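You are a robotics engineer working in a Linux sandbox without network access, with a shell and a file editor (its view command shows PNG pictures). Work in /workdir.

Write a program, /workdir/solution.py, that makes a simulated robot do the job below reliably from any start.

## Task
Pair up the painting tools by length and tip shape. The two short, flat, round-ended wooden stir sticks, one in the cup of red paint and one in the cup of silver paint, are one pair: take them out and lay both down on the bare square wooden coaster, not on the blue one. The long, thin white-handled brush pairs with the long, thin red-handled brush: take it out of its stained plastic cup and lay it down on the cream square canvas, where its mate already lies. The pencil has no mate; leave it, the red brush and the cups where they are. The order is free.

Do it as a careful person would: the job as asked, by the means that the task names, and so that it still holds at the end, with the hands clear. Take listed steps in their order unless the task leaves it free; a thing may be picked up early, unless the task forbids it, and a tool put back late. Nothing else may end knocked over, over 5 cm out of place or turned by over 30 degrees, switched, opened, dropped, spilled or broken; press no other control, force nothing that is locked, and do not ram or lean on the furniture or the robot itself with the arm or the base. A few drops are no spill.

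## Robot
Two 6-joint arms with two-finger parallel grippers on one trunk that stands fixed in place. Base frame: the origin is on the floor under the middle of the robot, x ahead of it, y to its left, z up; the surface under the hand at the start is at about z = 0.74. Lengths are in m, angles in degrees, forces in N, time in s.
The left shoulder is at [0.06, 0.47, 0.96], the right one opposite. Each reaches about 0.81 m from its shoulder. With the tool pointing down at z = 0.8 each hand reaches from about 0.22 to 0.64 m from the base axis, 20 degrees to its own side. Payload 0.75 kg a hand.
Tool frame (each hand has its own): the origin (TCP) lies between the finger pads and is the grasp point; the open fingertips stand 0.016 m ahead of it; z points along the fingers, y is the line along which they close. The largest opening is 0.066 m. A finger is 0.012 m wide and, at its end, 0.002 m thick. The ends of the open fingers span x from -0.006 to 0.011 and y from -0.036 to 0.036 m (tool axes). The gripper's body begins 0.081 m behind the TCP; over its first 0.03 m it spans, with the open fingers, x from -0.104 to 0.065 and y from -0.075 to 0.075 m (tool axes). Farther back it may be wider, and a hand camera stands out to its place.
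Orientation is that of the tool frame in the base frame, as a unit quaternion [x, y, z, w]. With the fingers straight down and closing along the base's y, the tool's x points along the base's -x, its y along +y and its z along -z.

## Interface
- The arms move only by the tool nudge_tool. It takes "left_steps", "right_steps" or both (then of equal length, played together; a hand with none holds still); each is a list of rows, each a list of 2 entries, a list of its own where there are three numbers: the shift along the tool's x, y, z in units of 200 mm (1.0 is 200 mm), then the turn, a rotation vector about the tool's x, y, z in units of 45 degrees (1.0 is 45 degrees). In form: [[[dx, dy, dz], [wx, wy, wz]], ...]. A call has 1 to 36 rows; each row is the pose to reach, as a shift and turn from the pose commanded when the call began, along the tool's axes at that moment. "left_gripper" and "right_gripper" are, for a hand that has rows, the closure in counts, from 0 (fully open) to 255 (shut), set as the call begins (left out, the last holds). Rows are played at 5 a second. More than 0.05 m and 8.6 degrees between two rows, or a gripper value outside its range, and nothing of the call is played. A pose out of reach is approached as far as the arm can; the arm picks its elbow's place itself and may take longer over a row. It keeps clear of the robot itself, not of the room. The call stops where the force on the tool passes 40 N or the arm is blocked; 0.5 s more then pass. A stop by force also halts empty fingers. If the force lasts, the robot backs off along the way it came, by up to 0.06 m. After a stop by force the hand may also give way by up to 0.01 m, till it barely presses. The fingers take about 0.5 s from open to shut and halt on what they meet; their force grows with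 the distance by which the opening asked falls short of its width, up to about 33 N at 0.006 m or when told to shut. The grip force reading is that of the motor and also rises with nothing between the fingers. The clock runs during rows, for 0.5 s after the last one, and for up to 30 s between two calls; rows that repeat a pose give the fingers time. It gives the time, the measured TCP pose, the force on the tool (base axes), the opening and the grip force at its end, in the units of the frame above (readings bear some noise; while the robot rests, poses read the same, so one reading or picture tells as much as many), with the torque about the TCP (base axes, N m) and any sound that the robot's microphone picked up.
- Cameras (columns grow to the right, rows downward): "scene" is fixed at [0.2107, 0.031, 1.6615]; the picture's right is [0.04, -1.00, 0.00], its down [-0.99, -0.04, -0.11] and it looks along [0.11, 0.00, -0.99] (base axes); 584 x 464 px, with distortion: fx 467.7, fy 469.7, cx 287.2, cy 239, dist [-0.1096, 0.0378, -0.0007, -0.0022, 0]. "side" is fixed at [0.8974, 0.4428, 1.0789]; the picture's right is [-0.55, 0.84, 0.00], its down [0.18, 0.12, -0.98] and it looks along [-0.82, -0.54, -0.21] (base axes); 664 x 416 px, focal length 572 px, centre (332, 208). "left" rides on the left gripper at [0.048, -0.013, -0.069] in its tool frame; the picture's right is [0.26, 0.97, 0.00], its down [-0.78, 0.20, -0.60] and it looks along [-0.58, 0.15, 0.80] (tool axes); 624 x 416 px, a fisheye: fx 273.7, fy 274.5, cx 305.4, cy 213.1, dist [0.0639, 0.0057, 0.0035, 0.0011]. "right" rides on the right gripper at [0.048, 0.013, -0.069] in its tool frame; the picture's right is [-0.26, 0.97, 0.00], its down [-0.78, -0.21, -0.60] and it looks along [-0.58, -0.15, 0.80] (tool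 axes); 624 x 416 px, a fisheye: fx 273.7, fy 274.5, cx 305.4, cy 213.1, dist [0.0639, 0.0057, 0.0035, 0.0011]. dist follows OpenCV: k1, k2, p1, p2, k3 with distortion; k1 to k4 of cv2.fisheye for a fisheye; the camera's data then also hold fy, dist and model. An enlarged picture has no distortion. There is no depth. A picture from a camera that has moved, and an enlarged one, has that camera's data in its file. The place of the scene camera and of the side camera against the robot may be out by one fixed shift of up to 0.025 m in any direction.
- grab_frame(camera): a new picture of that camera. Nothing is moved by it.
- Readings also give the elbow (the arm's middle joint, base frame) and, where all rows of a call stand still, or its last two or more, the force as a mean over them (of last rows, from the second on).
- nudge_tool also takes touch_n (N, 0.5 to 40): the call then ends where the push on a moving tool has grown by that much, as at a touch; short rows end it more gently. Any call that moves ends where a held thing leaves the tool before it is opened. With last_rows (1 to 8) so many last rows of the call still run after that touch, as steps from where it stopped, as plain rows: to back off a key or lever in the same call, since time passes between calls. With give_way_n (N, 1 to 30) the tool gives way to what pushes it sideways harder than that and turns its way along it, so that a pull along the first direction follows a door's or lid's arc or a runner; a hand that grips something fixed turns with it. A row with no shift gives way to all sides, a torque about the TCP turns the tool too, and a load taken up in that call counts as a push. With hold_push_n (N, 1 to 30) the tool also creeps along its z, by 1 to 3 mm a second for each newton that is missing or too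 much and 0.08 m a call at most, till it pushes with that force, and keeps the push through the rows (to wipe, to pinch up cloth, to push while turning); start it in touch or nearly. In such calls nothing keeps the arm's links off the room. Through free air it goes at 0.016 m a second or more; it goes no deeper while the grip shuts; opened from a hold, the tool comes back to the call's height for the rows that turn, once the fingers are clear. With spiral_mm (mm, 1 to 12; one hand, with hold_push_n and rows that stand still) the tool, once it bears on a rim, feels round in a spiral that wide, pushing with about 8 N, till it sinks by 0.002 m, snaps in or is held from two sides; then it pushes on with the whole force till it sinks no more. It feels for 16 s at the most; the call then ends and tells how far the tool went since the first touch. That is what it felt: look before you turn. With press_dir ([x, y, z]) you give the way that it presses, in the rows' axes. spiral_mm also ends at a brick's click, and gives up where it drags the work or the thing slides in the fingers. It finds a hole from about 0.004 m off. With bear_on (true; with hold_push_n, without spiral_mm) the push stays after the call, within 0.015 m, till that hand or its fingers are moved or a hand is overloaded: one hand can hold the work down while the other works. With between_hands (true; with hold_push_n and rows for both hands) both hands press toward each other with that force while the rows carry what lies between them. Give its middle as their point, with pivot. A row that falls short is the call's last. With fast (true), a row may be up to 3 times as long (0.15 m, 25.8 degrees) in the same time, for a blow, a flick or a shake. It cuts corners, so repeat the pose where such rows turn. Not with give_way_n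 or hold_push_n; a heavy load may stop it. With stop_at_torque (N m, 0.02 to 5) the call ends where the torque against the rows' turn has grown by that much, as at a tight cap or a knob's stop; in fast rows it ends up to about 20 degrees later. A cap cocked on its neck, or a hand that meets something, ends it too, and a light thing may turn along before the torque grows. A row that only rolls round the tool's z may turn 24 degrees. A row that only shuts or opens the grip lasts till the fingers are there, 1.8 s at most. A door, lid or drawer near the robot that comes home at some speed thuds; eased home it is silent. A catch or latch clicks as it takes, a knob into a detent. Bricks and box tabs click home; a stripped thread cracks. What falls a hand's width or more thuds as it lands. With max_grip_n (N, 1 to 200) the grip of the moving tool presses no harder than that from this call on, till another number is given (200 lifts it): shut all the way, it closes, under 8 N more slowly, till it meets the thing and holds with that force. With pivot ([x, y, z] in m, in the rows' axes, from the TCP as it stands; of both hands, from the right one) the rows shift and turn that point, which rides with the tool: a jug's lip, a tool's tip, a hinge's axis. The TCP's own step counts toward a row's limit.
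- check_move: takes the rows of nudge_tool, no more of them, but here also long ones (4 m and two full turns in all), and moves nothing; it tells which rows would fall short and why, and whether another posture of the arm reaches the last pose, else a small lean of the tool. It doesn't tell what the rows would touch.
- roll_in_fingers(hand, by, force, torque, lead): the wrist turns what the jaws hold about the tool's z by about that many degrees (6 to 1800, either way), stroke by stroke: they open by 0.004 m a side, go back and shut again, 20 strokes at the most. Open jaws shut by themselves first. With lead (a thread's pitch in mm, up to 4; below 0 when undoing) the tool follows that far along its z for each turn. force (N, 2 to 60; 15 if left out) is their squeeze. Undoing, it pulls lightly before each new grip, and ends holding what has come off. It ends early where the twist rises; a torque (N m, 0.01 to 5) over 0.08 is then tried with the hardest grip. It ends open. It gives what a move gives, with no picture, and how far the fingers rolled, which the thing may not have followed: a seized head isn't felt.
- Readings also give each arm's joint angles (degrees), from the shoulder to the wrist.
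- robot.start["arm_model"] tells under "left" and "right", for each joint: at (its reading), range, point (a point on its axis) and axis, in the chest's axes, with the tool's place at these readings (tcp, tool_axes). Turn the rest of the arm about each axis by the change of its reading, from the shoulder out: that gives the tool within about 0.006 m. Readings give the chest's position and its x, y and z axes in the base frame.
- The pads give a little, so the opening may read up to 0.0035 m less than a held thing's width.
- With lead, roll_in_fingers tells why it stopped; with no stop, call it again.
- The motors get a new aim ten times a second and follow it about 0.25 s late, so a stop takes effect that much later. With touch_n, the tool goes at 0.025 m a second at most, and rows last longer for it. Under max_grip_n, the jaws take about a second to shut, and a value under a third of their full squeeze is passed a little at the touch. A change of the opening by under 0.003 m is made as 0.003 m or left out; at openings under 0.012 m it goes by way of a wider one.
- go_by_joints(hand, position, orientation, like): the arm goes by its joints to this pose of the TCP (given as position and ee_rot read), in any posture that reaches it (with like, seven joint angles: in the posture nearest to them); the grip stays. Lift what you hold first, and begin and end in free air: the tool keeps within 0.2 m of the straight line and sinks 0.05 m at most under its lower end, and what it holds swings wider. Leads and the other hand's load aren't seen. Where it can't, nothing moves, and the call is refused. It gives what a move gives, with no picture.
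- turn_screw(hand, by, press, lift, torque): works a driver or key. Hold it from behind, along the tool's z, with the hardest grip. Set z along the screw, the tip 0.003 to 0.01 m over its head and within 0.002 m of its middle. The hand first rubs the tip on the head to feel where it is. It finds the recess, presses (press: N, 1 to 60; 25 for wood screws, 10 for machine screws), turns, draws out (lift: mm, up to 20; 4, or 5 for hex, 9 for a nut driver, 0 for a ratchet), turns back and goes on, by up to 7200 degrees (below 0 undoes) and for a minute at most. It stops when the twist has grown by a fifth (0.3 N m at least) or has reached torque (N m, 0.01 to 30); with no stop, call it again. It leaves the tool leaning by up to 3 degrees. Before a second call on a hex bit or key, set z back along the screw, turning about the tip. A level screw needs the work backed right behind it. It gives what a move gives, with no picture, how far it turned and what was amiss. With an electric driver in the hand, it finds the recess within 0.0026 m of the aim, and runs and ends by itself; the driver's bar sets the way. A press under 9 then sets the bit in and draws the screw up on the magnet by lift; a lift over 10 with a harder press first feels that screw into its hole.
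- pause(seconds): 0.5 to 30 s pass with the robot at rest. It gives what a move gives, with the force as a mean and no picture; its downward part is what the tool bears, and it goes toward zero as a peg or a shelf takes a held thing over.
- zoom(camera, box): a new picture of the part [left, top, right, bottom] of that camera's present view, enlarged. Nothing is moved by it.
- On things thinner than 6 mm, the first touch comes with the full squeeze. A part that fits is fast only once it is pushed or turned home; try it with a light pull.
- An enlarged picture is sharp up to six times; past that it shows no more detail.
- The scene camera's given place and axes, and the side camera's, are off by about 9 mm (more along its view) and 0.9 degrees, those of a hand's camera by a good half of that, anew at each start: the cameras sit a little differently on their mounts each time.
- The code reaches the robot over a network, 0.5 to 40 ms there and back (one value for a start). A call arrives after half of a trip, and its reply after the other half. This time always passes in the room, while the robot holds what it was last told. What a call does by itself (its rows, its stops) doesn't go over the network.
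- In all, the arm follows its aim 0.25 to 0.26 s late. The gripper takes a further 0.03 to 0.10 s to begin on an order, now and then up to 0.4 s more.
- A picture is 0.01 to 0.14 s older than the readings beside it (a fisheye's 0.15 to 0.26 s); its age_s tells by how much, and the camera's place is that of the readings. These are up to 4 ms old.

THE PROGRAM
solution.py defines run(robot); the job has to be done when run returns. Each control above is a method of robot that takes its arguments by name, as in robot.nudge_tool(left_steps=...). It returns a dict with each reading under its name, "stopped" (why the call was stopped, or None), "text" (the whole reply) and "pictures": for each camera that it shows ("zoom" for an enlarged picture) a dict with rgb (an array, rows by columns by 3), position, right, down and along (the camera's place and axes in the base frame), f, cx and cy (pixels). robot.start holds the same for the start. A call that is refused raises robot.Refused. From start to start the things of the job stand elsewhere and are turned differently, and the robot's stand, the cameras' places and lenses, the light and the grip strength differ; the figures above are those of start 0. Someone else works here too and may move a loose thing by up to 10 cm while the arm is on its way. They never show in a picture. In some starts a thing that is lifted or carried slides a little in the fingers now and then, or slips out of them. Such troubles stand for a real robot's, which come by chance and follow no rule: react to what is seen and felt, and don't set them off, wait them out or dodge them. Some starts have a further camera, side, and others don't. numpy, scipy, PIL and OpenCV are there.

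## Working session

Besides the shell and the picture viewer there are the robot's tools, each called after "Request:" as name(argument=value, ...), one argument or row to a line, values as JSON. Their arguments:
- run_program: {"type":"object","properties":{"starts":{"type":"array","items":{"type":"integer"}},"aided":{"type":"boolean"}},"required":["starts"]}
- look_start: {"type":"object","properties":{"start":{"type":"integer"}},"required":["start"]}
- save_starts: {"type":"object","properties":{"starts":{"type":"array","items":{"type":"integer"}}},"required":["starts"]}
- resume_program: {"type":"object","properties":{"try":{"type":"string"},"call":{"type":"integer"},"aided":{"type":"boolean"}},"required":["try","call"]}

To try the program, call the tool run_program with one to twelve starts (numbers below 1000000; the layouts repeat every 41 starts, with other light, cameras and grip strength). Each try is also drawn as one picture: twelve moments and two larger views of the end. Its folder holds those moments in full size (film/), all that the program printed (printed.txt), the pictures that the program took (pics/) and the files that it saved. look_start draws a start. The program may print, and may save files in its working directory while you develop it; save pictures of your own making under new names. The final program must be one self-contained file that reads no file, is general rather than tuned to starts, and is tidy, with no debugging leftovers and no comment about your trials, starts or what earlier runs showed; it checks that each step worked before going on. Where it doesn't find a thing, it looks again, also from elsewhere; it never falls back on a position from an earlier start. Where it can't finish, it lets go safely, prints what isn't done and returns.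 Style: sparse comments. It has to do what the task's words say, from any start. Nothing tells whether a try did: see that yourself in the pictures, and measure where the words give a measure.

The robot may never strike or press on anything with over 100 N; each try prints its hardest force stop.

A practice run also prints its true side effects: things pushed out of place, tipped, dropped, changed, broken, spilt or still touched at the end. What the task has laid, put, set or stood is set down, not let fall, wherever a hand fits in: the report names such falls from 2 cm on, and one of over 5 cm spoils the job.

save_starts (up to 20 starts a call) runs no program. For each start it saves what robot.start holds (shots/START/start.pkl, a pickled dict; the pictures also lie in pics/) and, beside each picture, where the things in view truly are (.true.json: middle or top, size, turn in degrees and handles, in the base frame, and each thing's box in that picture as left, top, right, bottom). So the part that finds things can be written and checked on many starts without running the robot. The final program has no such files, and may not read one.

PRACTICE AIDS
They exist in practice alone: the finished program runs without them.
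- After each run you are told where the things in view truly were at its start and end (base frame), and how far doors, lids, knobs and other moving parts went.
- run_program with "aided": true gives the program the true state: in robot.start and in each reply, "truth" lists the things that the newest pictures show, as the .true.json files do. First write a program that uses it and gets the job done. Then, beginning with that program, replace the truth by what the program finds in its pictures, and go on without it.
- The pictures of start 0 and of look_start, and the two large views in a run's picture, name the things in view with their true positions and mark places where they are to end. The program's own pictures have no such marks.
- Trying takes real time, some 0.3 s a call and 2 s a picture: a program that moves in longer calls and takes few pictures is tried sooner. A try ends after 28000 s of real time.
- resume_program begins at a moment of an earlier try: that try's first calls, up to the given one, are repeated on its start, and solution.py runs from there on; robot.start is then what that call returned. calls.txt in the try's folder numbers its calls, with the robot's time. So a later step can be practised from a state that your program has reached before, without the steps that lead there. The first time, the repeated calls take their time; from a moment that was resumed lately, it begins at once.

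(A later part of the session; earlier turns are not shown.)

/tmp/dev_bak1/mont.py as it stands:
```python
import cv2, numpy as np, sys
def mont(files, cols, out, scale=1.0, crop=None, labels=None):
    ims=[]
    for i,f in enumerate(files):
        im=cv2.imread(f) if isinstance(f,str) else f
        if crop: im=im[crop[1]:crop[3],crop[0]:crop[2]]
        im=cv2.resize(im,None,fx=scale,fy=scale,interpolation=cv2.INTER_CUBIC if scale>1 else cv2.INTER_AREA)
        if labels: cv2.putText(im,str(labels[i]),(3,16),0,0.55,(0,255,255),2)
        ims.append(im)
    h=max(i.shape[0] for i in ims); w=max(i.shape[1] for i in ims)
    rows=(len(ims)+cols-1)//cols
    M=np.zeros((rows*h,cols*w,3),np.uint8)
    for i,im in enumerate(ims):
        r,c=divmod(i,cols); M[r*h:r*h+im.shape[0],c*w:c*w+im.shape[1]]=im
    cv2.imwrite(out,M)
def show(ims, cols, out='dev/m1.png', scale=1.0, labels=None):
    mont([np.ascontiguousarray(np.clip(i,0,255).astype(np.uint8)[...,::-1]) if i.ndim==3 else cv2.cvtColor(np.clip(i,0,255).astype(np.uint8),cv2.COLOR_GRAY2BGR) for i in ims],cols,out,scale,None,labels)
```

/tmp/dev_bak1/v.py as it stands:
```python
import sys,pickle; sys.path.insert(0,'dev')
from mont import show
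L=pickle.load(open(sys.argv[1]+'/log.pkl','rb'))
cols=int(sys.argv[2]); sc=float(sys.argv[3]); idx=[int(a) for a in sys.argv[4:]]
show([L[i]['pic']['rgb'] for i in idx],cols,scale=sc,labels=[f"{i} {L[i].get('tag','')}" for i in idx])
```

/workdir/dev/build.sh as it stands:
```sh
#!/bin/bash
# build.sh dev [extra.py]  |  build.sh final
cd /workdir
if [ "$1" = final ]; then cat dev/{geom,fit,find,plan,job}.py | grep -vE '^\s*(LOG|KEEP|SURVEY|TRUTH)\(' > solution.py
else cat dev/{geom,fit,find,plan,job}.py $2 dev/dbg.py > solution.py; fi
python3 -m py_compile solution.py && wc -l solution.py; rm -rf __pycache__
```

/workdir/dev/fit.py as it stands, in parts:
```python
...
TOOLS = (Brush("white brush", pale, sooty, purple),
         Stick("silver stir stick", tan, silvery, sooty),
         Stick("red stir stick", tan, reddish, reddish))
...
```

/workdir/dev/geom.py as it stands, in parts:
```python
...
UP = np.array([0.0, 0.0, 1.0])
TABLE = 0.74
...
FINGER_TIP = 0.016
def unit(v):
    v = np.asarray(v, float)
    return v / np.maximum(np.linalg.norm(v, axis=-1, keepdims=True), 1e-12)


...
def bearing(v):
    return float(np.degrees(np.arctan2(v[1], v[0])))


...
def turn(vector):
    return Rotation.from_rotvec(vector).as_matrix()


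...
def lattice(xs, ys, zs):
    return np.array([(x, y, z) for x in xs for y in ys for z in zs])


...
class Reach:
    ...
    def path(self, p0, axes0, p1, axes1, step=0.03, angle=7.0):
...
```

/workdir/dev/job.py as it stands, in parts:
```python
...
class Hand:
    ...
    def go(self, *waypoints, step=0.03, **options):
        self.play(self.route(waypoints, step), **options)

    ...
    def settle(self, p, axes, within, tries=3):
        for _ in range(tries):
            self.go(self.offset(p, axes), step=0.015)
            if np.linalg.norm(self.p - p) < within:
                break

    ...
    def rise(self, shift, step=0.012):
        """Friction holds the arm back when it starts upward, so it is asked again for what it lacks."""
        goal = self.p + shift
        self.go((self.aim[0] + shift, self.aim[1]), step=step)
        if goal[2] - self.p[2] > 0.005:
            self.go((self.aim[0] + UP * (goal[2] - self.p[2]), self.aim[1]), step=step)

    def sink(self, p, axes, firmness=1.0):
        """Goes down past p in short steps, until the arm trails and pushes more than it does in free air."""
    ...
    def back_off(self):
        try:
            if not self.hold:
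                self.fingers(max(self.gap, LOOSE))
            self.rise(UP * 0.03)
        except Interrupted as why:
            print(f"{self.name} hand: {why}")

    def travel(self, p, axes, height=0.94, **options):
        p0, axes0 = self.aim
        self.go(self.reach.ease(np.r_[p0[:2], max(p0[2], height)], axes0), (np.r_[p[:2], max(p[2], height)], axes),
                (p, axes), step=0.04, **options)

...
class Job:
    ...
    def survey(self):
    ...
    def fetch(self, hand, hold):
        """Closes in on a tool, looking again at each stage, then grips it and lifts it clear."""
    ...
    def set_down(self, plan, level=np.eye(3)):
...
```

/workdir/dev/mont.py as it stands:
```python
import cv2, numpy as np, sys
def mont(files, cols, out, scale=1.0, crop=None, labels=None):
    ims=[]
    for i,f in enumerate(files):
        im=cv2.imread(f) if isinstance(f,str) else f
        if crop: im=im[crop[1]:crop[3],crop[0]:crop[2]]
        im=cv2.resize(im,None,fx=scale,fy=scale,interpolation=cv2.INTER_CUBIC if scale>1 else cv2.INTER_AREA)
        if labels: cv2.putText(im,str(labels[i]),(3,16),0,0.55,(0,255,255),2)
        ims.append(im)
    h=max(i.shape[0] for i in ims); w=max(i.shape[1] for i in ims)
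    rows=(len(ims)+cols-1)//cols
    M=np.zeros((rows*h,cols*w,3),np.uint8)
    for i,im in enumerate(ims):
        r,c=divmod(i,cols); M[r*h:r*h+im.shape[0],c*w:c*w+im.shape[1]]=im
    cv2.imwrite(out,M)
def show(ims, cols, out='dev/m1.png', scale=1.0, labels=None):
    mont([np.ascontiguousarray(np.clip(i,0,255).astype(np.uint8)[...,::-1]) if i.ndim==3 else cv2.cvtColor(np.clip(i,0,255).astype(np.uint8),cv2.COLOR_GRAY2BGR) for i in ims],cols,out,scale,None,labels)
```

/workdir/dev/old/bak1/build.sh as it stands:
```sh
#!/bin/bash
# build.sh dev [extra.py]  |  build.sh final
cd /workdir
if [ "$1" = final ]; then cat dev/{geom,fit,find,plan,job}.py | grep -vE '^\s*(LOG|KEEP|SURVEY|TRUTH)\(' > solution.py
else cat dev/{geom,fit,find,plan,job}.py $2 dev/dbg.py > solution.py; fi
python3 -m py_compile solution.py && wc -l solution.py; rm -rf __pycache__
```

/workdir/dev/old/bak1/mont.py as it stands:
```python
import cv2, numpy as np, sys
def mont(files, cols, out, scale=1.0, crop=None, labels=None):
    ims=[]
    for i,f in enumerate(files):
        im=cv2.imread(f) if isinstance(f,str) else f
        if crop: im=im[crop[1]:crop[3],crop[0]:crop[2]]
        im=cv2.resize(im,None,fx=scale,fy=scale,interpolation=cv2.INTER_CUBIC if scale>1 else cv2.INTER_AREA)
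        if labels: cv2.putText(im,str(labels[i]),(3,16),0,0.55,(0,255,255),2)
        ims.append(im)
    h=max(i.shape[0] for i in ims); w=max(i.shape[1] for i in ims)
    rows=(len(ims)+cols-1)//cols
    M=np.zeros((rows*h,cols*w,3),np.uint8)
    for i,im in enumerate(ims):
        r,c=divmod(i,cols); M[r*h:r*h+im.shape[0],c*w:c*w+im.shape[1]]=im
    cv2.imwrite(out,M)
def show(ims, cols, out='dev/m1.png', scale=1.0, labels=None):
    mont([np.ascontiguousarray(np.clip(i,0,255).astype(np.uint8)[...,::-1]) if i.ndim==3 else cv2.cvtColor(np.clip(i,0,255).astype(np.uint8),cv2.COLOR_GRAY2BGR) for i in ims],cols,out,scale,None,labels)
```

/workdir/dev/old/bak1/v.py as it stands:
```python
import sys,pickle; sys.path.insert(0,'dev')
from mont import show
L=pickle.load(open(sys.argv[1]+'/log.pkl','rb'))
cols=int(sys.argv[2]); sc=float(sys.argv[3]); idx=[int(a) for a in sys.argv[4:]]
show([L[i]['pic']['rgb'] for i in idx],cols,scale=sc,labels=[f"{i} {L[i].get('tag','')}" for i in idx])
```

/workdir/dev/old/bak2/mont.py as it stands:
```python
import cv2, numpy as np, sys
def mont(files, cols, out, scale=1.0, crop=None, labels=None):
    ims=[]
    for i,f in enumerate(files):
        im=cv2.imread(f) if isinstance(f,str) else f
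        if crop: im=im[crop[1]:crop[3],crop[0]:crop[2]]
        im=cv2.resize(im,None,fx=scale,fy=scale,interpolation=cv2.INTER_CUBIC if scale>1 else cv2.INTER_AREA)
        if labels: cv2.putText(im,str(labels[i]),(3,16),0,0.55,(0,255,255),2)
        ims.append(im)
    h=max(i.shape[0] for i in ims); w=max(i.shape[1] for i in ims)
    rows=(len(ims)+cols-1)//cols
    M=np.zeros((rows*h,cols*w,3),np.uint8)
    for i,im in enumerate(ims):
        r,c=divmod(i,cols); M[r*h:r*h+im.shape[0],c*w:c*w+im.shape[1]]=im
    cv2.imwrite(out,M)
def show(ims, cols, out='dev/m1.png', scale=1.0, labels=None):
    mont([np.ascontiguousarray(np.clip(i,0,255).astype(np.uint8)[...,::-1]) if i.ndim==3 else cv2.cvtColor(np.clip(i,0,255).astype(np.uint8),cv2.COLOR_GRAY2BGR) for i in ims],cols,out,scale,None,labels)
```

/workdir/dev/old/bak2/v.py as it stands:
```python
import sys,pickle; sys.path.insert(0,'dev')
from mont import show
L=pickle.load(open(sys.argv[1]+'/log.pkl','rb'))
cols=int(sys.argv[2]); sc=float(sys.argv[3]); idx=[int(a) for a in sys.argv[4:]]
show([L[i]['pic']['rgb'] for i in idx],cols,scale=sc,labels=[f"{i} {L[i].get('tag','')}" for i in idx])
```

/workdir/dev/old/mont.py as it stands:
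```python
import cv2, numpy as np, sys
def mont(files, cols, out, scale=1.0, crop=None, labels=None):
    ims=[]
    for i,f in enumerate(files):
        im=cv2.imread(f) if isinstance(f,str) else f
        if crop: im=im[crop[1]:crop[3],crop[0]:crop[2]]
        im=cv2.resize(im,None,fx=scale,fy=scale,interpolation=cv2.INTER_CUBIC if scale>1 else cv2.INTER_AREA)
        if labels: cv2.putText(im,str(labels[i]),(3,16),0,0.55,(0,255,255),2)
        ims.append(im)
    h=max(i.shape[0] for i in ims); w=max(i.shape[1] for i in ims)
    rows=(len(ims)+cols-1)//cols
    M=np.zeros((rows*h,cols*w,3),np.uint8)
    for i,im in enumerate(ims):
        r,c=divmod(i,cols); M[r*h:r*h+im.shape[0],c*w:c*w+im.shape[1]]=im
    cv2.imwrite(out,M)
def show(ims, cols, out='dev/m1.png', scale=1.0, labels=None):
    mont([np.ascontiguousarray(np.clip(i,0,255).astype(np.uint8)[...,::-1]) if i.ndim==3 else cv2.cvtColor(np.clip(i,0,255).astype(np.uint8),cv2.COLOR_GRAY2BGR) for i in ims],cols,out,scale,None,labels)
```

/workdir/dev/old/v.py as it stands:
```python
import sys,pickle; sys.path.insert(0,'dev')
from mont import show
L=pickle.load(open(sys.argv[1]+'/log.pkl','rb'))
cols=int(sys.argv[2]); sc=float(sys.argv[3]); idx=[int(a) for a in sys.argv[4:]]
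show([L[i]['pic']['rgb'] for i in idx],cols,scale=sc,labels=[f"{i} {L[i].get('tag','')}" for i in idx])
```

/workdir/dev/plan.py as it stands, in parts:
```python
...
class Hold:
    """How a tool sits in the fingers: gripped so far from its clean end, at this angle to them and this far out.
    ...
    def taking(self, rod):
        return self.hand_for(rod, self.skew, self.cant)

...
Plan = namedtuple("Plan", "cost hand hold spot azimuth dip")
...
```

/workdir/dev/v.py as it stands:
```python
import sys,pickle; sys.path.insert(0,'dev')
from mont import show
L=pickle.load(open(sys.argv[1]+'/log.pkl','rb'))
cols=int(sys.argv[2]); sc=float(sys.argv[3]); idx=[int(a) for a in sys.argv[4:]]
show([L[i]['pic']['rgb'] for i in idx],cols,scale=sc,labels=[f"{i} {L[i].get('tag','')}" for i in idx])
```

```bash
cd /workdir && python3 dev/v.py runs/021_start49 3 0.7 2 10 13
```

```text
(no output)
```

View /workdir/dev/m1.png

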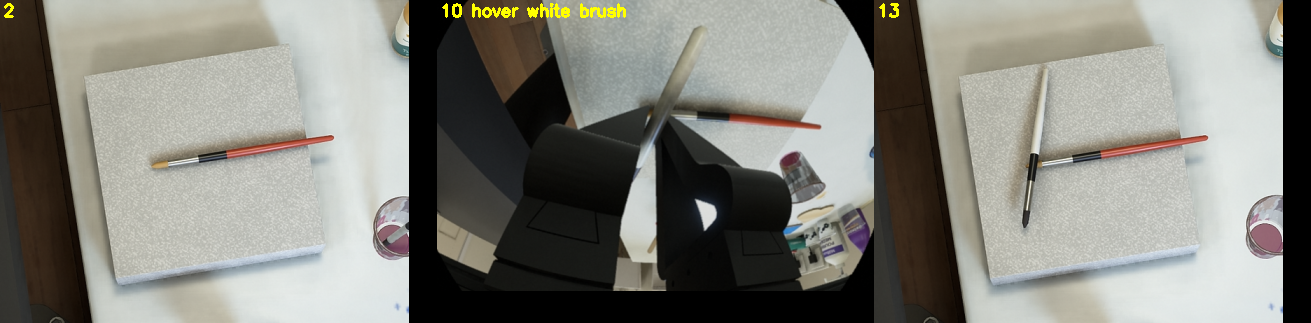

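```bash
cd /workdir && python3 - <<'E'
import pickle
for r in ('020_start2','020_start27'):
    L=pickle.load(open(f'runs/{r}/log.pkl','rb'))
    print(r,[(i,l['tag'][:12]) for i,l in enumerate(L) if l['tag']][:60])
E
grep -nE "PLAN|SEEN (silver|white)|  rod silver|move right" runs/020_start2/log.txt | sed -E 's/ +/ /g' | cut -c1-150 | awk 'NR>22 && NR<62'
```

```text
020_start2 [(0, 'survey'), (7, 'sight white '), (8, 'sight white '), (9, 'sight white '), (10, 'survey'), (17, 'sight white '), (18, 'sight white '), (19, 'sight white '), (20, 'survey'), (27, 'sight white '), (28, 'sight white '), (29, 'sight white '), (30, 'hover white '), (31, 'survey'), (36, 'hover white '), (37, 'survey'), (42, 'hover white '), (43, 'survey'), (49, 'sight silver'), (50, 'sight silver'), (51, 'sight silver'), (52, 'survey'), (58, 'sight silver'), (59, 'sight silver'), (60, 'sight silver'), (61, 'survey'), (67, 'sight silver'), (68, 'sight silver'), (69, 'sight silver'), (70, 'survey'), (76, 'sight silver'), (77, 'sight silver'), (78, 'sight silver'), (79, 'survey'), (85, 'sight silver'), (86, 'sight silver'), (87, 'sight silver'), (88, 'survey'), (94, 'sight silver'), (95, 'sight silver'), (96, 'sight silver'), (97, 'survey'), (103, 'sight silver'), (104, 'sight silver'), (105, 'sight silver'), (106, 'survey'), (112, 'sight silver'), (113, 'sight silver'), (114, 'sight silver'), (115, 'survey'), (121, 'sight silver'), (122, 'sight silver'), (123, 'sight silver'), (124, 'survey'), (137, 'sight red st'), (138, 'sight red st'), (139, 'sight red st'), (140, 'survey'), (145, 'sight red st'), (146, 'sight red st')]
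020_start27 [(0, 'survey'), (7, 'sight white '), (8, 'sight white '), (9, 'sight white '), (10, 'survey'), (15, 'sight white '), (16, 'sight white '), (17, 'sight white '), (18, 'survey'), (23, 'sight white '), (24, 'sight white '), (25, 'sight white '), (26, 'hover white '), (27, 'survey'), (32, 'hover white '), (33, 'survey'), (39, 'sight silver'), (40, 'sight silver'), (41, 'sight silver'), (42, 'survey'), (48, 'sight silver'), (49, 'sight silver'), (50, 'sight silver'), (51, 'survey'), (64, 'sight silver'), (65, 'sight silver'), (66, 'sight silver'), (67, 'survey'), (73, 'sight silver'), (74, 'sight silver'), (75, 'sight silver'), (76, 'survey'), (82, 'sight silver'), (83, 'sight silver'), (84, 'sight silver'), (85, 'hover silver'), (86, 'survey'), (90, 'sight red st'), (91, 'sight red st'), (92, 'sight red st'), (93, 'survey'), (96, 'sight red st'), (97, 'sight red st'), (98, 'sight red st'), (99, 'hover red st'), (100, 'survey')]
268:SEEN white brush [0.322 0.123 0.78 ] -104 False True
269:SEEN silver stir stick [ 0.369 -0.194 0.791] 98 True False
271:PLAN silver stir stick 24 right 58 0.02 0.0 [ 0.584 -0.059 0.746] 377.8432 0.0 0.9174
272: move right 21 [ 0.37 -0.18 0.91] [2.238 2.517 6.947] 1.1699 0.0661 [3.8, 4.1, 6.8] None 174.8
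276: rod silver stir stick [11.647 12.02 -4.632] [-2.203 1.621 0.316 1.934] 0.9465 0.8789 like 0.9167
278: move right 5 [ 0.383 -0.186 0.857] [-0.091 -0.114 3.374] 0.5222 0.0661 [-11.9, -12.2, 2.4] None 177.0
280: rod silver stir stick [1.232 2.465 1.451] [ 0.301 0.164 0.182 -1.157] 0.9207 0.8886 like 0.9167
281: move right 4 [ 0.389 -0.194 0.825] [2.802 3.754 5.482] 0.7916 0.0661 [3.5, 5.7, 3.8] None 178.8
283: rod silver stir stick [ 1.84 -0.277 1.762] [ 0.533 -0.035 0.029 -2.451] 0.9699 0.7732 like 0.8333
285: move right 2 [ 0.388 -0.196 0.824] [3.605 2.68 4.412] 0.5399 0.0661 [4.6, 5.6, 4.9] None 180.3
287: move right 7 [ 0.388 -0.196 0.823] [3.205 2.28 3.612] 0.4723 0.0087 [-0.1, 0.3, 4.1] None 184.2
289: move right 8 [ 0.386 -0.217 0.88 ] [ -2.472 1.167 -13.97 ] 1.57 0.0087 [0.8, 0.9, -9.4] None 186.3
290: move right 3 [ 0.387 -0.218 0.898] [ -2.372 0.167 -12.951] 1.7024 0.0087 [-1.4, -1.0, -9.3] None 187.5
291:PLAN lay silver stir stick [ 0.598 -0.046 0.746] 387.8432 0.0 1.7393
293: move right 13 [ 0.495 -0.122 0.819] [-1.544 0.901 4.002] 0.628 0.0087 [-16.2, -14.8, 3.3] None 190.8
295: move right 4 [ 0.526 -0.095 0.806] [0.153 1.692 3.952] 0.2603 0.0197 [-9.5, -7.0, 3.6] None 192.2
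296: move right 3 [ 0.527 -0.095 0.805] [0.753 2.292 3.852] 0.2841 0.0197 [-6.0, -3.9, 3.2] None 193.3
297: move right 4 [ 0.521 -0.1 0.807] [ -4.647 -2.908 -24.748] 2.2146 0.0197 [0.5, -0.5, -9.3] None 194.7
298: move right 4 [ 0.523 -0.099 0.835] [ -3.347 -1.708 -25.748] 2.3643 0.0197 [-1.5, -1.3, -8.9] None 196.0
299: move right 19 [ 0.27 -0.579 1.042] [ 0.4 1.3 -8.4] 1.7072 0.0661 [1.8, 0.1, -7.0] None 200.3
315: rod silver stir stick [ 1.625 -0.066 -0.227] [ 0.284 -0.037 -0.477 -2.962] 0.4499 like 1.0
318: rod silver stir stick [-2.69 -2.231 -1.435] [0.065 0.259 3.42 0.296] 0.4384 like 0.075
321: rod silver stir stick [-0.328 8.654 -2.673] [-0.589 0.201 2.573 0.146] 0.4788 like 0.3785
325: rod silver stir stick [ -2.621 -3.203 -18.76 ] [ 1.305 -0.268 56.677 0.196] 0.4269 0.8284 like 0.0087
329: rod silver stir stick [-1.47 -0.838 0.718] [ 9.89 2.402 0.532 13.343] 0.9402 like 0.9076
337:SEEN white brush [0.333 0.135 0.78 ] -104 False True
338:SEEN silver stir stick [ 0.483 -0.088 0.741] 20 False False
340:PLAN silver stir stick 39 right -114 0.0251 -45 [ 0.582 -0.025 0.746] 227.8374 16.0 23.3126
341: move right 31 [ 0.494 -0.113 0.841] [4.064 2.895 8.145] 0.9432 0.0661 [5.2, 3.0, 6.1] None 219.1
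343: rod silver stir stick [-2.646 -0.82 10.559] [ 4.952 -4.861 -3.365 8.769] 0.958 like 0.8691
345: move right 5 [ 0.46 -0.111 0.777] [ -1.589 -1.861 -17.696] 1.6592 0.0661 [28.6, 18.5, -6.7] None 221.3
346: move right 3 [ 0.465 -0.106 0.802] [ -1.742 -2.217 -19.137] 2.0878 0.0661 [6.0, 3.8, -7.6] None 222.4
348: rod silver stir stick [ 5.369 -1.084 3.371] [ 0.064 0.389 -0.399 2.701] 0.8644 like 0.9037
350: move right 3 [ 0.467 -0.103 0.798] [ 0.125 -1.383 -8.183] 1.0015 0.0661 [17.8, 12.2, -1.7] None 223.9
351: move right 2 [ 0.466 -0.101 0.8 ] [1.392 1.151 4.871] 0.4417 0.0661 [-14.8, -9.0, 2.7] None 224.8
353: rod silver stir stick [-2.307 1.857 -1.638] [0.251 0.113 0.01 5.705] 0.8673 like 0.8634
355: move right 3 [ 0.466 -0.101 0.8 ] [1.192 1.451 4.671] 0.3488 0.0409 [-22.3, -16.3, 2.8] None 227.0
356: move right 7 [ 0.462 -0.098 0.775] [5.986 2.012 8.243] 0.7405 0.0409 [4.0, 2.1, 5.4] None 228.9
357: move right 2 [ 0.461 -0.099 0.769] [4.986 1.612 5.943] 0.5049 0.0409 [-3.6, -3.8, 4.5] None 229.8
```

```bash
cd /workdir && python3 dev/v.py runs/020_start2 5 0.55 17 19 57 58 60 67 69 76 78 87 96 105 114 123 124
```

```text
(no output)
```

View /workdir/dev/m1.png

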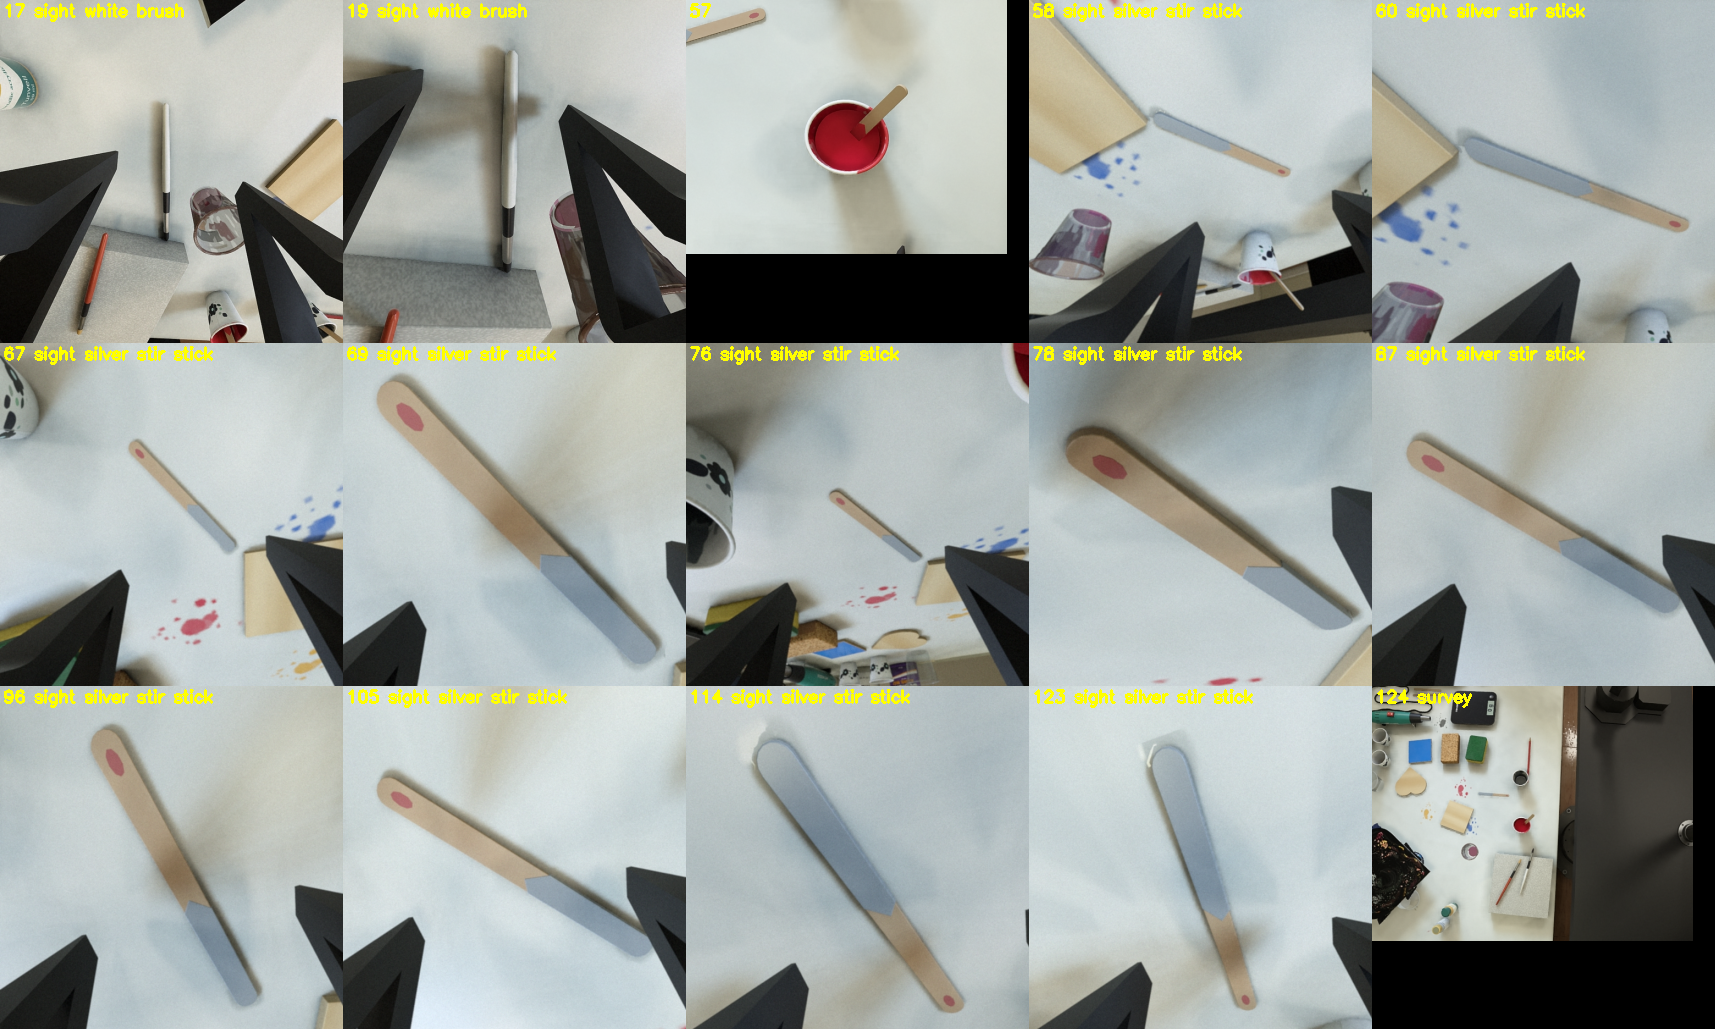

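```bash
cd /workdir && grep -E "PLAN silver|  rod silver|move right|^SEEN silver" runs/020_start2/log.txt | sed -E 's/ +/ /g' | cut -c1-150 | awk '/PLAN/{n++} n>=3 && n<=7' | grep -vE "move right (19|2[0-9]|3[0-9]) " | awk '/PLAN/{print; k=0} /rod/{last=$0} / 0\.0[2-4][0-9]* \[/{if(k==0)print last; k++; print} / 0\.00[0-9]* \[| -?0\.0 \[/{print}' | head -60
```

```text
PLAN silver stir stick 50 right 102 0.057 -30 [ 0.598 -0.046 0.746] 207.8526 16.0 10.1654
 rod silver stir stick [1.062 0.473 1.01 ] [ 0.141 -0.198 0.162 1.295] 0.9356 like 0.8258
 move right 3 [ 0.488 -0.095 0.774] [4.683 1.922 7.68 ] 0.9048 0.0368 [5.9, 4.0, 4.7] None 269.8
 move right 4 [ 0.484 -0.093 0.759] [4.607 0.395 6.741] 0.5356 0.0368 [-10.0, -8.9, 4.6] None 271.2
 move right 2 [ 0.484 -0.093 0.758] [4.407 0.295 9.641] 0.5156 0.0374 [-23.5, -21.3, 9.4] None 272.1
 move right 7 [ 0.484 -0.093 0.758] [4.707 0.295 9.341] 0.4892 0.0 [-14.5, -13.6, 9.1] None 274.3
PLAN silver stir stick 37 right 66 0.0251 -30 [ 0.598 -0.046 0.746] 387.8499 0.0 10.6221
 rod silver stir stick [-0.967 0.611 1.134] [ 0.108 0.454 -0.124 5.736] 0.9389 like 0.8333
 move right 3 [ 0.452 -0.104 0.767] [1.896 0.795 4.378] 0.4042 0.0368 [-5.8, -7.1, 5.2] None 307.7
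 move right 4 [ 0.457 -0.104 0.758] [-0.224 3.187 5.838] 0.6228 0.0365 [-15.2, -16.5, 7.1] None 309.0
 move right 2 [ 0.457 -0.103 0.758] [-0.024 3.487 9.638] 0.6228 0.036 [-16.6, -16.4, 12.0] None 309.9
 move right 7 [ 0.459 -0.101 0.759] [ 1.876 5.687 10.438] 0.9501 0.0 [-8.1, -7.8, 8.4] None 312.1
PLAN silver stir stick 41 right 102 0.057 -45 [ 0.596 -0.047 0.746] 197.8497 16.0 14.8447
 rod silver stir stick [0.403 0.326 0.569] [ 0.528 0.326 0.11 12.691] 0.979 like 0.8333
 move right 3 [ 0.489 -0.094 0.775] [4.581 1.206 6.47 ] 0.7297 0.0418 [6.3, 4.1, 5.0] None 345.2
 move right 4 [ 0.483 -0.091 0.759] [2.979 1.266 3.779] 0.333 0.0418 [-26.6, -21.2, 3.8] None 346.5
 move right 2 [ 0.483 -0.091 0.757] [2.979 1.066 5.879] 0.2411 0.0418 [-17.2, -14.0, 6.8] None 347.5
 move right 2 [ 0.483 -0.091 0.757] [3.179 1.266 9.779] 0.2411 0.0423 [-21.0, -18.7, 10.9] None 348.4
 move right 7 [ 0.485 -0.088 0.758] [ 4.679 4.066 10.979] 1.1107 0.0 [-4.1, -4.6, 8.8] None 350.5
PLAN silver stir stick 50 right 102 0.057 -15 [ 0.598 -0.046 0.746] 207.8472 16.0 7.1954
 rod silver stir stick [ 0.558 0.683 -0.379] [0.06 0.154 0.073 1.895] 0.964 like 0.7803
 move right 3 [ 0.482 -0.106 0.774] [3.586 1.675 5.288] 0.4804 0.0328 [1.1, -0.1, 4.2] None 383.7
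 move right 4 [ 0.48 -0.104 0.762] [4.093 0.871 6.911] 0.501 0.0328 [-1.2, -1.3, 4.6] None 385.0
 move right 2 [ 0.479 -0.103 0.758] [3.593 1.471 7.011] 0.501 0.0328 [-3.0, -4.2, 6.3] None 385.9
 move right 2 [ 0.48 -0.103 0.758] [ 3.693 1.671 11.011] 0.5882 0.0331 [-12.0, -10.4, 12.1] None 386.9
 move right 7 [ 0.481 -0.101 0.758] [ 5.593 3.371 10.711] 1.1092 0.0 [1.4, -0.7, 9.6] None 389.0
PLAN silver stir stick 42 right 102 0.057 -45 [ 0.596 -0.047 0.746] 197.8479 16.0 19.6775
 rod silver stir stick [ 0.763 0.243 -0.133] [ 0.619 0.064 0.309 13.109] 0.9795 like 0.8333
 move right 3 [ 0.483 -0.103 0.776] [3.264 2.72 6.875] 0.7671 0.0409 [7.2, 5.8, 4.5] None 422.6
 move right 4 [ 0.481 -0.102 0.762] [4.046 2.281 7.159] 0.7306 0.0409 [0.6, -1.5, 5.0] None 424.0
 move right 2 [ 0.481 -0.102 0.758] [4.046 2.281 7.259] 0.7493 0.0409 [-0.6, 0.1, 4.5] None 425.0
 move right 2 [ 0.482 -0.101 0.758] [ 4.446 2.681 10.859] 0.938 0.0403 [-6.6, -6.8, 9.5] None 426.0
 move right 7 [ 0.482 -0.099 0.759] [ 4.946 4.581 11.359] 1.236 0.0 [-0.3, -2.1, 8.1] None 428.1
```

```bash
cd /workdir && cat dev/exp5.py; grep -n "PLAN silver" runs/020_start2/log.txt | head -3; grep -nE "pic (5[2-9]|6[0-1]) " runs/020_start2/log.txt | cut -c1-80; sed -n '118,126p' runs/020_start2/calls.txt | cut -c1-120
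```

```text
TRIALS = {}


def _work(self):
    """Picks a stick off the bare table again and again."""
    self.survey()
    tool = TOOLS[2]
    for k, (station, angle, skew, force, firm, extra) in enumerate(EXP):
        self.survey()
        if tool not in self.layout.rods:
            print('lost')
            break
        rod = self.layout.rods[tool]
        terrain = Terrain(self.layout, tool)
        options = [(effort(hand, terrain, rod, hold), hand, hold) for hand in self.hands for sign in (1, -1)
                   for hold in [Hold(tool, station, sign * angle, FINGER_TIP - tool.half_thick, skew)]]
        cost, hand, hold = min(options, key=itemgetter(0))
        if np.isinf(cost):
            print(k, 'unreachable')
            continue
        hold.cant = extra
        PARAM.update(force=force, firm=firm, extra=extra)
        gap = None
        try:
            self.fetch(hand, hold)
            gap = hand.gap
            TRUTH('lifted', hand, hold)
            t = dict(_TRUTH[_NAMES[tool.name]])
            hand.go((hand.aim[0] + [0.0, 0.04, 0.0], hand.aim[1]), (hand.aim[0] + [0.0, -0.04, 0.0], hand.aim[1]), hand.aim)
            TRUTH('shaken', hand, hold)
            t2 = dict(_TRUTH[_NAMES[tool.name]])
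            print(k, EXP[k], hand.name, hold.angle, 'OK gap', gap, 'depth %.1f' % (hand.hold.depth * 1e3), 'tilt', t['tilt'], t2['tilt'], t2['foot_top_z'])
            self.set_down(Plan(0, hand, hand.hold, np.r_[rod.middle[:2], TABLE], bearing(rod.axes[:, 0]), 0.0))
        except Interrupted as why:
            print(k, EXP[k], hand.name, hold.angle, 'FAIL', why, gap)
            hand.back_off()


Job.work = _work
EXP = [(0.04, 66, 0, 15, 1.3, 0), (0.04, 66, 0, 15, 1.3, 5), (0.04, 66, 0, 15, 1.3, -5), (0.057, 66, 0, 15, 1.3, 0), (0.04, 66, 0, 6, 1.3, 0), (0.04, 90, 0, 15, 1.3, 0), (0.04, 66, 0, 15, 3.0, 0),
  (0.04, 66, 0, 15, 1.3, 10), (0.04, 66, 0, 15, 1.3, -10), (0.057, 90, 0, 15, 1.3, 0)]
271:PLAN silver stir stick 24 right 58 0.02 0.0 [ 0.584 -0.059  0.746] 377.8432 0.0 0.9174
340:PLAN silver stir stick 39 right -114 0.0251 -45 [ 0.582 -0.025  0.746] 227.8374 16.0 23.3126
406:PLAN silver stir stick 50 right 102 0.057 -30 [ 0.598 -0.046  0.746] 207.8526 16.0 10.1654
300:  pic 52 call 114 grab_frame {'camera': 'scene'}
303:  pic 53 call 115 zoom {'camera': 'scene', 'box': [103, 188, 202, 288]}
307:  pic 54 call 116 zoom {'camera': 'scene', 'box': [187, 280, 348, 441]}
324:  pic 55 call 117 zoom {'camera': 'scene', 'box': [219, 110, 316, 208]}
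328:  pic 56 call 118 zoom {'camera': 'scene', 'box': [162, 165, 259, 262]}
332:  pic 57 call 119 zoom {'camera': 'scene', 'box': [223, 200, 321, 298]}
342:  pic 58 call 121 zoom {'camera': 'right', 'box': [97, 0, 428, 331]}
347:  pic 59 call 124 zoom {'camera': 'right', 'box': [91, 0, 375, 283]}
352:  pic 60 call 127 zoom {'camera': 'right', 'box': [97, 0, 375, 277]}
366:  pic 61 call 139 grab_frame {'camera': 'scene'}
118 209.5 s zoom
119 209.9 s zoom
120 219.1 s nudge_tool
121 219.1 s zoom
122 221.3 s nudge_tool
123 222.4 s nudge_tool
124 222.4 s zoom
125 223.9 s nudge_tool
126 224.8 s nudge_tool
```

```bash
cd /workdir && rm dev/exp4.py dev/exp5.py && cat > dev/exp6.py <<'E'


def _probe(hand, p, axes, gap):
    out = []
    for c in (8, -8, 0):
        a = axes @ np.eye(3)
        a = turn(unit(np.cross(axes[:, 1], UP)) * np.radians(c)) @ axes
        tips = lattice((-0.005, 0.005), (-gap / 2, gap / 2), (FINGER_TIP,)) @ a.T
        q = np.r_[p[:2], p[2] - tips[:, 2].min()]
        hand.go((q + UP * 0.025, a), gap=gap)
        hand.settle(q + UP * 0.012, a, 0.004, 1)
        hand.sink(q, a, 1.3)
        tips = hand.p + lattice((-0.005, 0.005), (-gap / 2, gap / 2), (FINGER_TIP,)) @ hand.axes.T
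        out.append((min(tips[0, 2], tips[2, 2]), min(tips[1, 2], tips[3, 2])))
        hand.rise(UP * 0.02)
    print('probe', np.round(np.array(out) * 1e3, 1).tolist(), 'eps %.1f' % np.degrees((out[0][0] - out[1][1]) / gap))


def _work(self):
    self.survey()
    tool = TOOLS[1]
    home = self.layout.rods[tool]
    hand = self.hands[0]
    for k, (station, angle, skew, cant) in enumerate(EXP):
        self.survey()
        if tool not in self.layout.rods:
            print('lost')
            break
        rod = self.layout.rods[tool]
        hold = Hold(tool, station, angle, FINGER_TIP - tool.half_thick, skew, cant)
        if k == 0:
            p, axes = hold.taking(rod)
            hand.travel(p + UP * 0.05, axes)
            _probe(hand, np.r_[p[:2], TABLE], axes, 0.06)
        try:
            self.fetch(hand, hold)
            print(k, EXP[k], 'OK gap', hand.gap, 'depth %.1f' % (hand.hold.depth * 1e3))
            self.set_down(Plan(0, hand, hand.hold, np.r_[home.middle[:2], TABLE], bearing(home.axes[:, 0]), 0.0))
        except Interrupted as why:
            print(k, EXP[k], 'FAIL', why, hand.gap)
            hand.back_off()


Job.work = _work
Job.report = lambda self: None
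EXP = [(0.057, 102, -30, 0), (0.057, 102, -30, 4), (0.057, 102, -30, -4), (0.057, 102, -30, 8), (0.057, 102, -30, -8), (0.057, 102, -15, 0), (0.057, 102, -15, 4), (0.057, 102, -15, -4)]
E
dev/build.sh dev dev/exp6.py
```

```text
1660 solution.py
```

Request:
resume_program(
  try="020_start2",
  call=138,
  aided=true,
)

```text
start 2: the program ran to its end; ended at 533 s after 193 calls; force stops 3, the hardest at 40 N; side effects: flat brush was pushed out of place; silver stick is still touched; picture: runs/022_start2/film.png
truly, at the start (base frame, m): red stir stick middle [0.346, -0.011, 0.791], turned -45.0 degrees; square coaster middle [0.598, -0.023, 0.743], turned 163.0 degrees; silver stir stick middle [0.383, -0.177, 0.791], turned 11.0 degrees; art brush middle [0.554, 0.108, 0.814], turned 110.0 degrees; stretched canvas middle [0.36, 0.2, 0.758], turned -90.0 degrees; silver paint cup middle [0.38, -0.16, 0.768], turned -90.0 degrees; red paint cup middle [0.36, 0.0, 0.768], turned -30.0 degrees; pencil middle [0.35, -0.25, 0.744], turned -90.0 degrees; craft brush middle [0.398, 0.2, 0.78], turned -90.0 degrees; sponge middle [0.545, -0.275, 0.756]; stained cup middle [0.53, 0.1, 0.771], turned -90.0 degrees; gold paint flip lid middle [0.582, 0.296, 0.836], turned to -0.0 degrees (shut 0.0, open 150.0)
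truly, at the end (base frame, m): red stir stick middle [0.346, -0.011, 0.791], turned -45.0 degrees; square coaster middle [0.598, -0.023, 0.743], turned 163.0 degrees; silver stir stick middle [0.333, -0.498, 0.864], turned -91.0 degrees; art brush middle [0.333, 0.152, 0.78], turned 167.0 degrees; stretched canvas middle [0.35, 0.203, 0.758], turned -92.0 degrees; kitchen scale tare button middle [0.508, -0.49, 0.759], slid to -0.0 (shut 0.0, open 0.002); kitchen scale middle [0.573, -0.445, 0.749], turned -90.0 degrees; round blank middle [0.555, -0.605, 0.743], turned -90.0 degrees; pencil middle [0.35, -0.25, 0.744], turned -90.0 degrees; sponge middle [0.545, -0.275, 0.756]; black paint flip lid middle [0.505, -0.785, 0.836], turned to -0.0 degrees (shut 0.0, open 150.0); black paint cap middle [0.505, -0.785, 0.824], turned -115.0 degrees; silver paint cup middle [0.375, -0.165, 0.768], turned -79.0 degrees; sanding block middle [0.645, -0.275, 0.755], turned -86.0 degrees
truly, parts that move: gold paint flip lid turns from 0 (shut) to 150 (open) degrees: -0 at the start, -0 to -0 on the way, -0 at the end; black paint flip lid turns from 0 (shut) to 150 (open) degrees: -0 at the start, -0 to -0 on the way, -0 at the end; kitchen scale tare button slides from 0 (shut) to 2 (open) mm: -0 at the start, -0 to -0 on the way, -0 at the end; white paint flip lid turns from 0 (shut) to 150 (open) degrees: -0 at the start, -0 to -0 on the way, -0 at the end; pearl paint flip lid turns from 0 (shut) to 150 (open) degrees: -0 at the start, -0 to -0 on the way, -0 at the end; blue paint flip lid turns from 0 (shut) to 150 (open) degrees: -0 at the start, -0 to -0 on the way, -0 at the end
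probe [[741.7, 750.7], [747.8, 740.3], [740.6, 742.7]] eps 1.3
0 (0.057, 102, -30, 0) FAIL stopped in row 2 (right hand): the force on the tool passed its limit at 40 N (the readings are from after the stop); the commanded pose is now the measured one 0.0658
1 (0.057, 102, -30, 4) FAIL the fingers missed it 0.0
2 (0.057, 102, -30, -4) FAIL the fingers missed it 0.0
3 (0.057, 102, -30, 8) FAIL the fingers missed it 0.0
4 (0.057, 102, -30, -8) FAIL the fingers missed it 0.0
5 (0.057, 102, -15, 0) OK gap 0.0084 depth 18.5
5 (0.057, 102, -15, 0) FAIL stopped in row 4 (right hand): the force on the tool passed its limit at 40 N (the readings are from after the stop); the commanded pose is now the measured one 0.0084
lost
```

```bash
cd /workdir && grep -nE "move|TRUTH|gripped" runs/022_start2/log.txt | sed -E 's/ +/ /g' | cut -c1-140 | grep -B3 -A2 "stopped in"; grep -E "TRUTH (open|closed)" runs/022_start2/log.txt | cut -c1-150
```

```text
140: move right 11 [ 0.48 -0.086 0.846] [ 0.877 -2.69 7.285] 2.3106 0.0658 [5.2, 5.2, 5.5] None 320.0
146: move right 5 [ 0.493 -0.096 0.79 ] [ 2.567 -5.818 6.579] 2.9541 0.0658 [-19.5, -14.6, 3.4] None 322.3
150: move right 3 [ 0.487 -0.096 0.765] [ 3.46 -10.568 -3.615] 3.1785 0.0658 [18.8, 14.3, -0.2] None 323.9
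152: move right 2 [ 0.482 -0.093 0.76 ] [ -0.946 -13.117 -19.11 ] 3.7346 0.0658 [8.8, 7.5, -0.9] stopped in row 2 (right hand): the force on
153: move right 3 [ 0.482 -0.093 0.76 ] [-0.1 -0.1 -0.1] 0.0 0.0658 [8.6, 7.0, -0.3] None 326.2
154: move right 4 [ 0.477 -0.097 0.771] [ -4.5 -3.8 -19.2] 1.4765 0.0658 [14.5, 12.1, -8.8] None 327.5
--
564:gripped 0.0087 0.0606 101.4693 0.0185
565: move right 4 [ 0.479 -0.092 0.761] [-4.341 -6.456 -9.277] 1.3361 0.0084 [-8.4, -7.3, -5.9] None 518.5
566: move right 4 [ 0.478 -0.093 0.78 ] [ -5.015 -6.778 -15.877] 1.8269 0.0084 [-2.2, -2.7, -8.9] None 519.8
568: move right 4 [ 0.465 -0.081 0.78 ] [ -4.79 -6.979 -12.652] 1.5521 0.0084 [17.8, 16.1, 0.0] stopped in row 4 (right hand): the force on 
569: move right 4 [ 0.461 -0.085 0.79 ] [ -4.3 -4.3 -19.4] 1.8256 0.0084 [0.3, 0.4, -7.8] None 522.8
570: move right 3 [ 0.461 -0.085 0.811] [ -4.1 -3.8 -18.7] 1.8928 0.0084 [-2.2, -3.6, -9.3] None 523.9
TRUTH open [0.478, -0.084, 0.741] -67.0 90 [0.74, 0.742] exp [ 0.486 -0.083  0.744] -95 94 across 28
TRUTH closed [0.477, -0.079, 0.741] -70.0 90 [0.74, 0.742] exp [ 0.486 -0.083  0.743] -96 94 across 25
TRUTH open [0.477, -0.079, 0.741] -70.0 90 [0.74, 0.742] exp [ 0.478 -0.089  0.745] -98 93 across 28
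TRUTH closed [0.477, -0.087, 0.741] -72.0 90 [0.74, 0.742] exp [ 0.477 -0.089  0.744] -98 93 across 26
TRUTH open [0.479, -0.079, 0.741] -72.0 90 [0.74, 0.742] exp [ 0.48  -0.085  0.745] -101 92 across 28
TRUTH closed [0.479, -0.075, 0.741] -71.0 90 [0.74, 0.742] exp [ 0.48  -0.084  0.743] -101 92 across 29
TRUTH open [0.479, -0.075, 0.741] -71.0 90 [0.74, 0.743] exp [ 0.47  -0.093  0.746] -100 93 across 29
TRUTH closed [0.477, -0.088, 0.741] -71.0 90 [0.74, 0.742] exp [ 0.47  -0.092  0.744] -100 93 across 29
TRUTH open [0.479, -0.079, 0.741] -71.0 90 [0.74, 0.742] exp [ 0.484 -0.086  0.742] -85 93 across 14
TRUTH closed [0.482, -0.085, 0.742] -86.0 91 [0.74, 0.745] exp [ 0.486 -0.089  0.742] -85 93 across -1
```

```bash
cd /workdir && python3 - <<'E'
import pickle,sys; sys.path.insert(0,'dev')
from mont import show
A=pickle.load(open('runs/020_start2/log.pkl','rb')); B=pickle.load(open('runs/020_start27/log.pkl','rb')); C=pickle.load(open('runs/020_start7/log.pkl','rb'))
def crop(l): return l['pic']['rgb']
ims=[(A,12),(A,22),(A,29),(A,30),(A,33),(B,12),(B,15),(B,17),(B,20),(B,26)]
show([crop(L[i]) for L,i in ims],5,scale=0.55,labels=[str(i) for L,i in ims])
E
grep -nE "move left|gripped|carry" runs/020_start2/log.txt | sed -E 's/ +/ /g' | cut -c1-140 | sed -n '24,40p'
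```

```text
113: move left 35 [0.27 0.583 1.045] [ 0.4 3.3 -4.8] 1.4266 0.0661 [10.0, 4.7, 4.4] None 80.2
154: move left 30 [0.577 0.171 0.857] [-0.568 1.225 12.604] 0.8542 0.0661 [4.2, -3.3, 4.7] None 97.6
158: move left 6 [0.587 0.176 0.786] [ 1.82 -1.445 11.638] 1.1632 0.0661 [2.1, -1.9, 5.5] None 100.1
162: move left 3 [0.592 0.175 0.757] [-0.284 -0.488 9.48 ] 0.4096 0.0661 [-25.1, 15.3, 5.9] None 101.7
166: move left 3 [0.594 0.176 0.756] [ 1.616 -0.088 8.08 ] 0.5667 0.0281 [-4.3, 2.3, 4.0] None 104.5
167: move left 3 [0.594 0.175 0.756] [ 6.399 4.287 10.623] 1.0123 0.029 [18.2, -8.9, 5.9] None 105.6
168: move left 2 [0.594 0.175 0.756] [ 6.499 3.987 14.623] 1.049 0.0293 [8.9, -3.2, 10.8] None 106.5
169: move left 7 [0.594 0.174 0.755] [ 6.699 2.987 13.623] 1.2569 0.0043 [-5.0, 5.7, 8.7] None 108.7
170:gripped 0.0043 0.011 113.5647 0.0225
171: move left 4 [0.585 0.175 0.755] [ -2.901 3.887 -16.077] 1.2763 0.0043 [18.6, -12.3, -8.3] None 110.0
172: move left 4 [0.584 0.175 0.782] [ -4.101 4.287 -19.177] 1.7614 0.0043 [-1.4, 1.3, -9.0] None 111.3
174:carry heights [0 0 0 0 0 0 0 0 0 0 0 0 0 0 0 0 0 0 0 0 0 0 0 0 0 0 0 0 0 0]
175: move left 4 [0.583 0.174 0.828] [ -4.801 3.087 -18.842] 1.9392 0.0043 [-0.9, 1.6, -8.1] None 112.8
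176: move left 32 [0.315 0.242 0.834] [ 3.889 -0.465 6.635] 1.517 0.0041 [2.3, -2.2, 5.6] None 119.8
180: move left 13 [0.273 0.5 0.881] [ 3.031 -0.4 4.035] 1.6324 0.0041 [2.5, -1.9, 6.5] None 123.0
202:carry heights [53 38 23 8 0 0 0 0 0 0 0 0 0 0 0 0 0 0 0 0 0 0]
203: move left 24 [0.381 0.267 0.834] [1.203 2.384 6.035] 1.2633 0.0041 [-8.8, 9.6, 1.7] None 132.3
```

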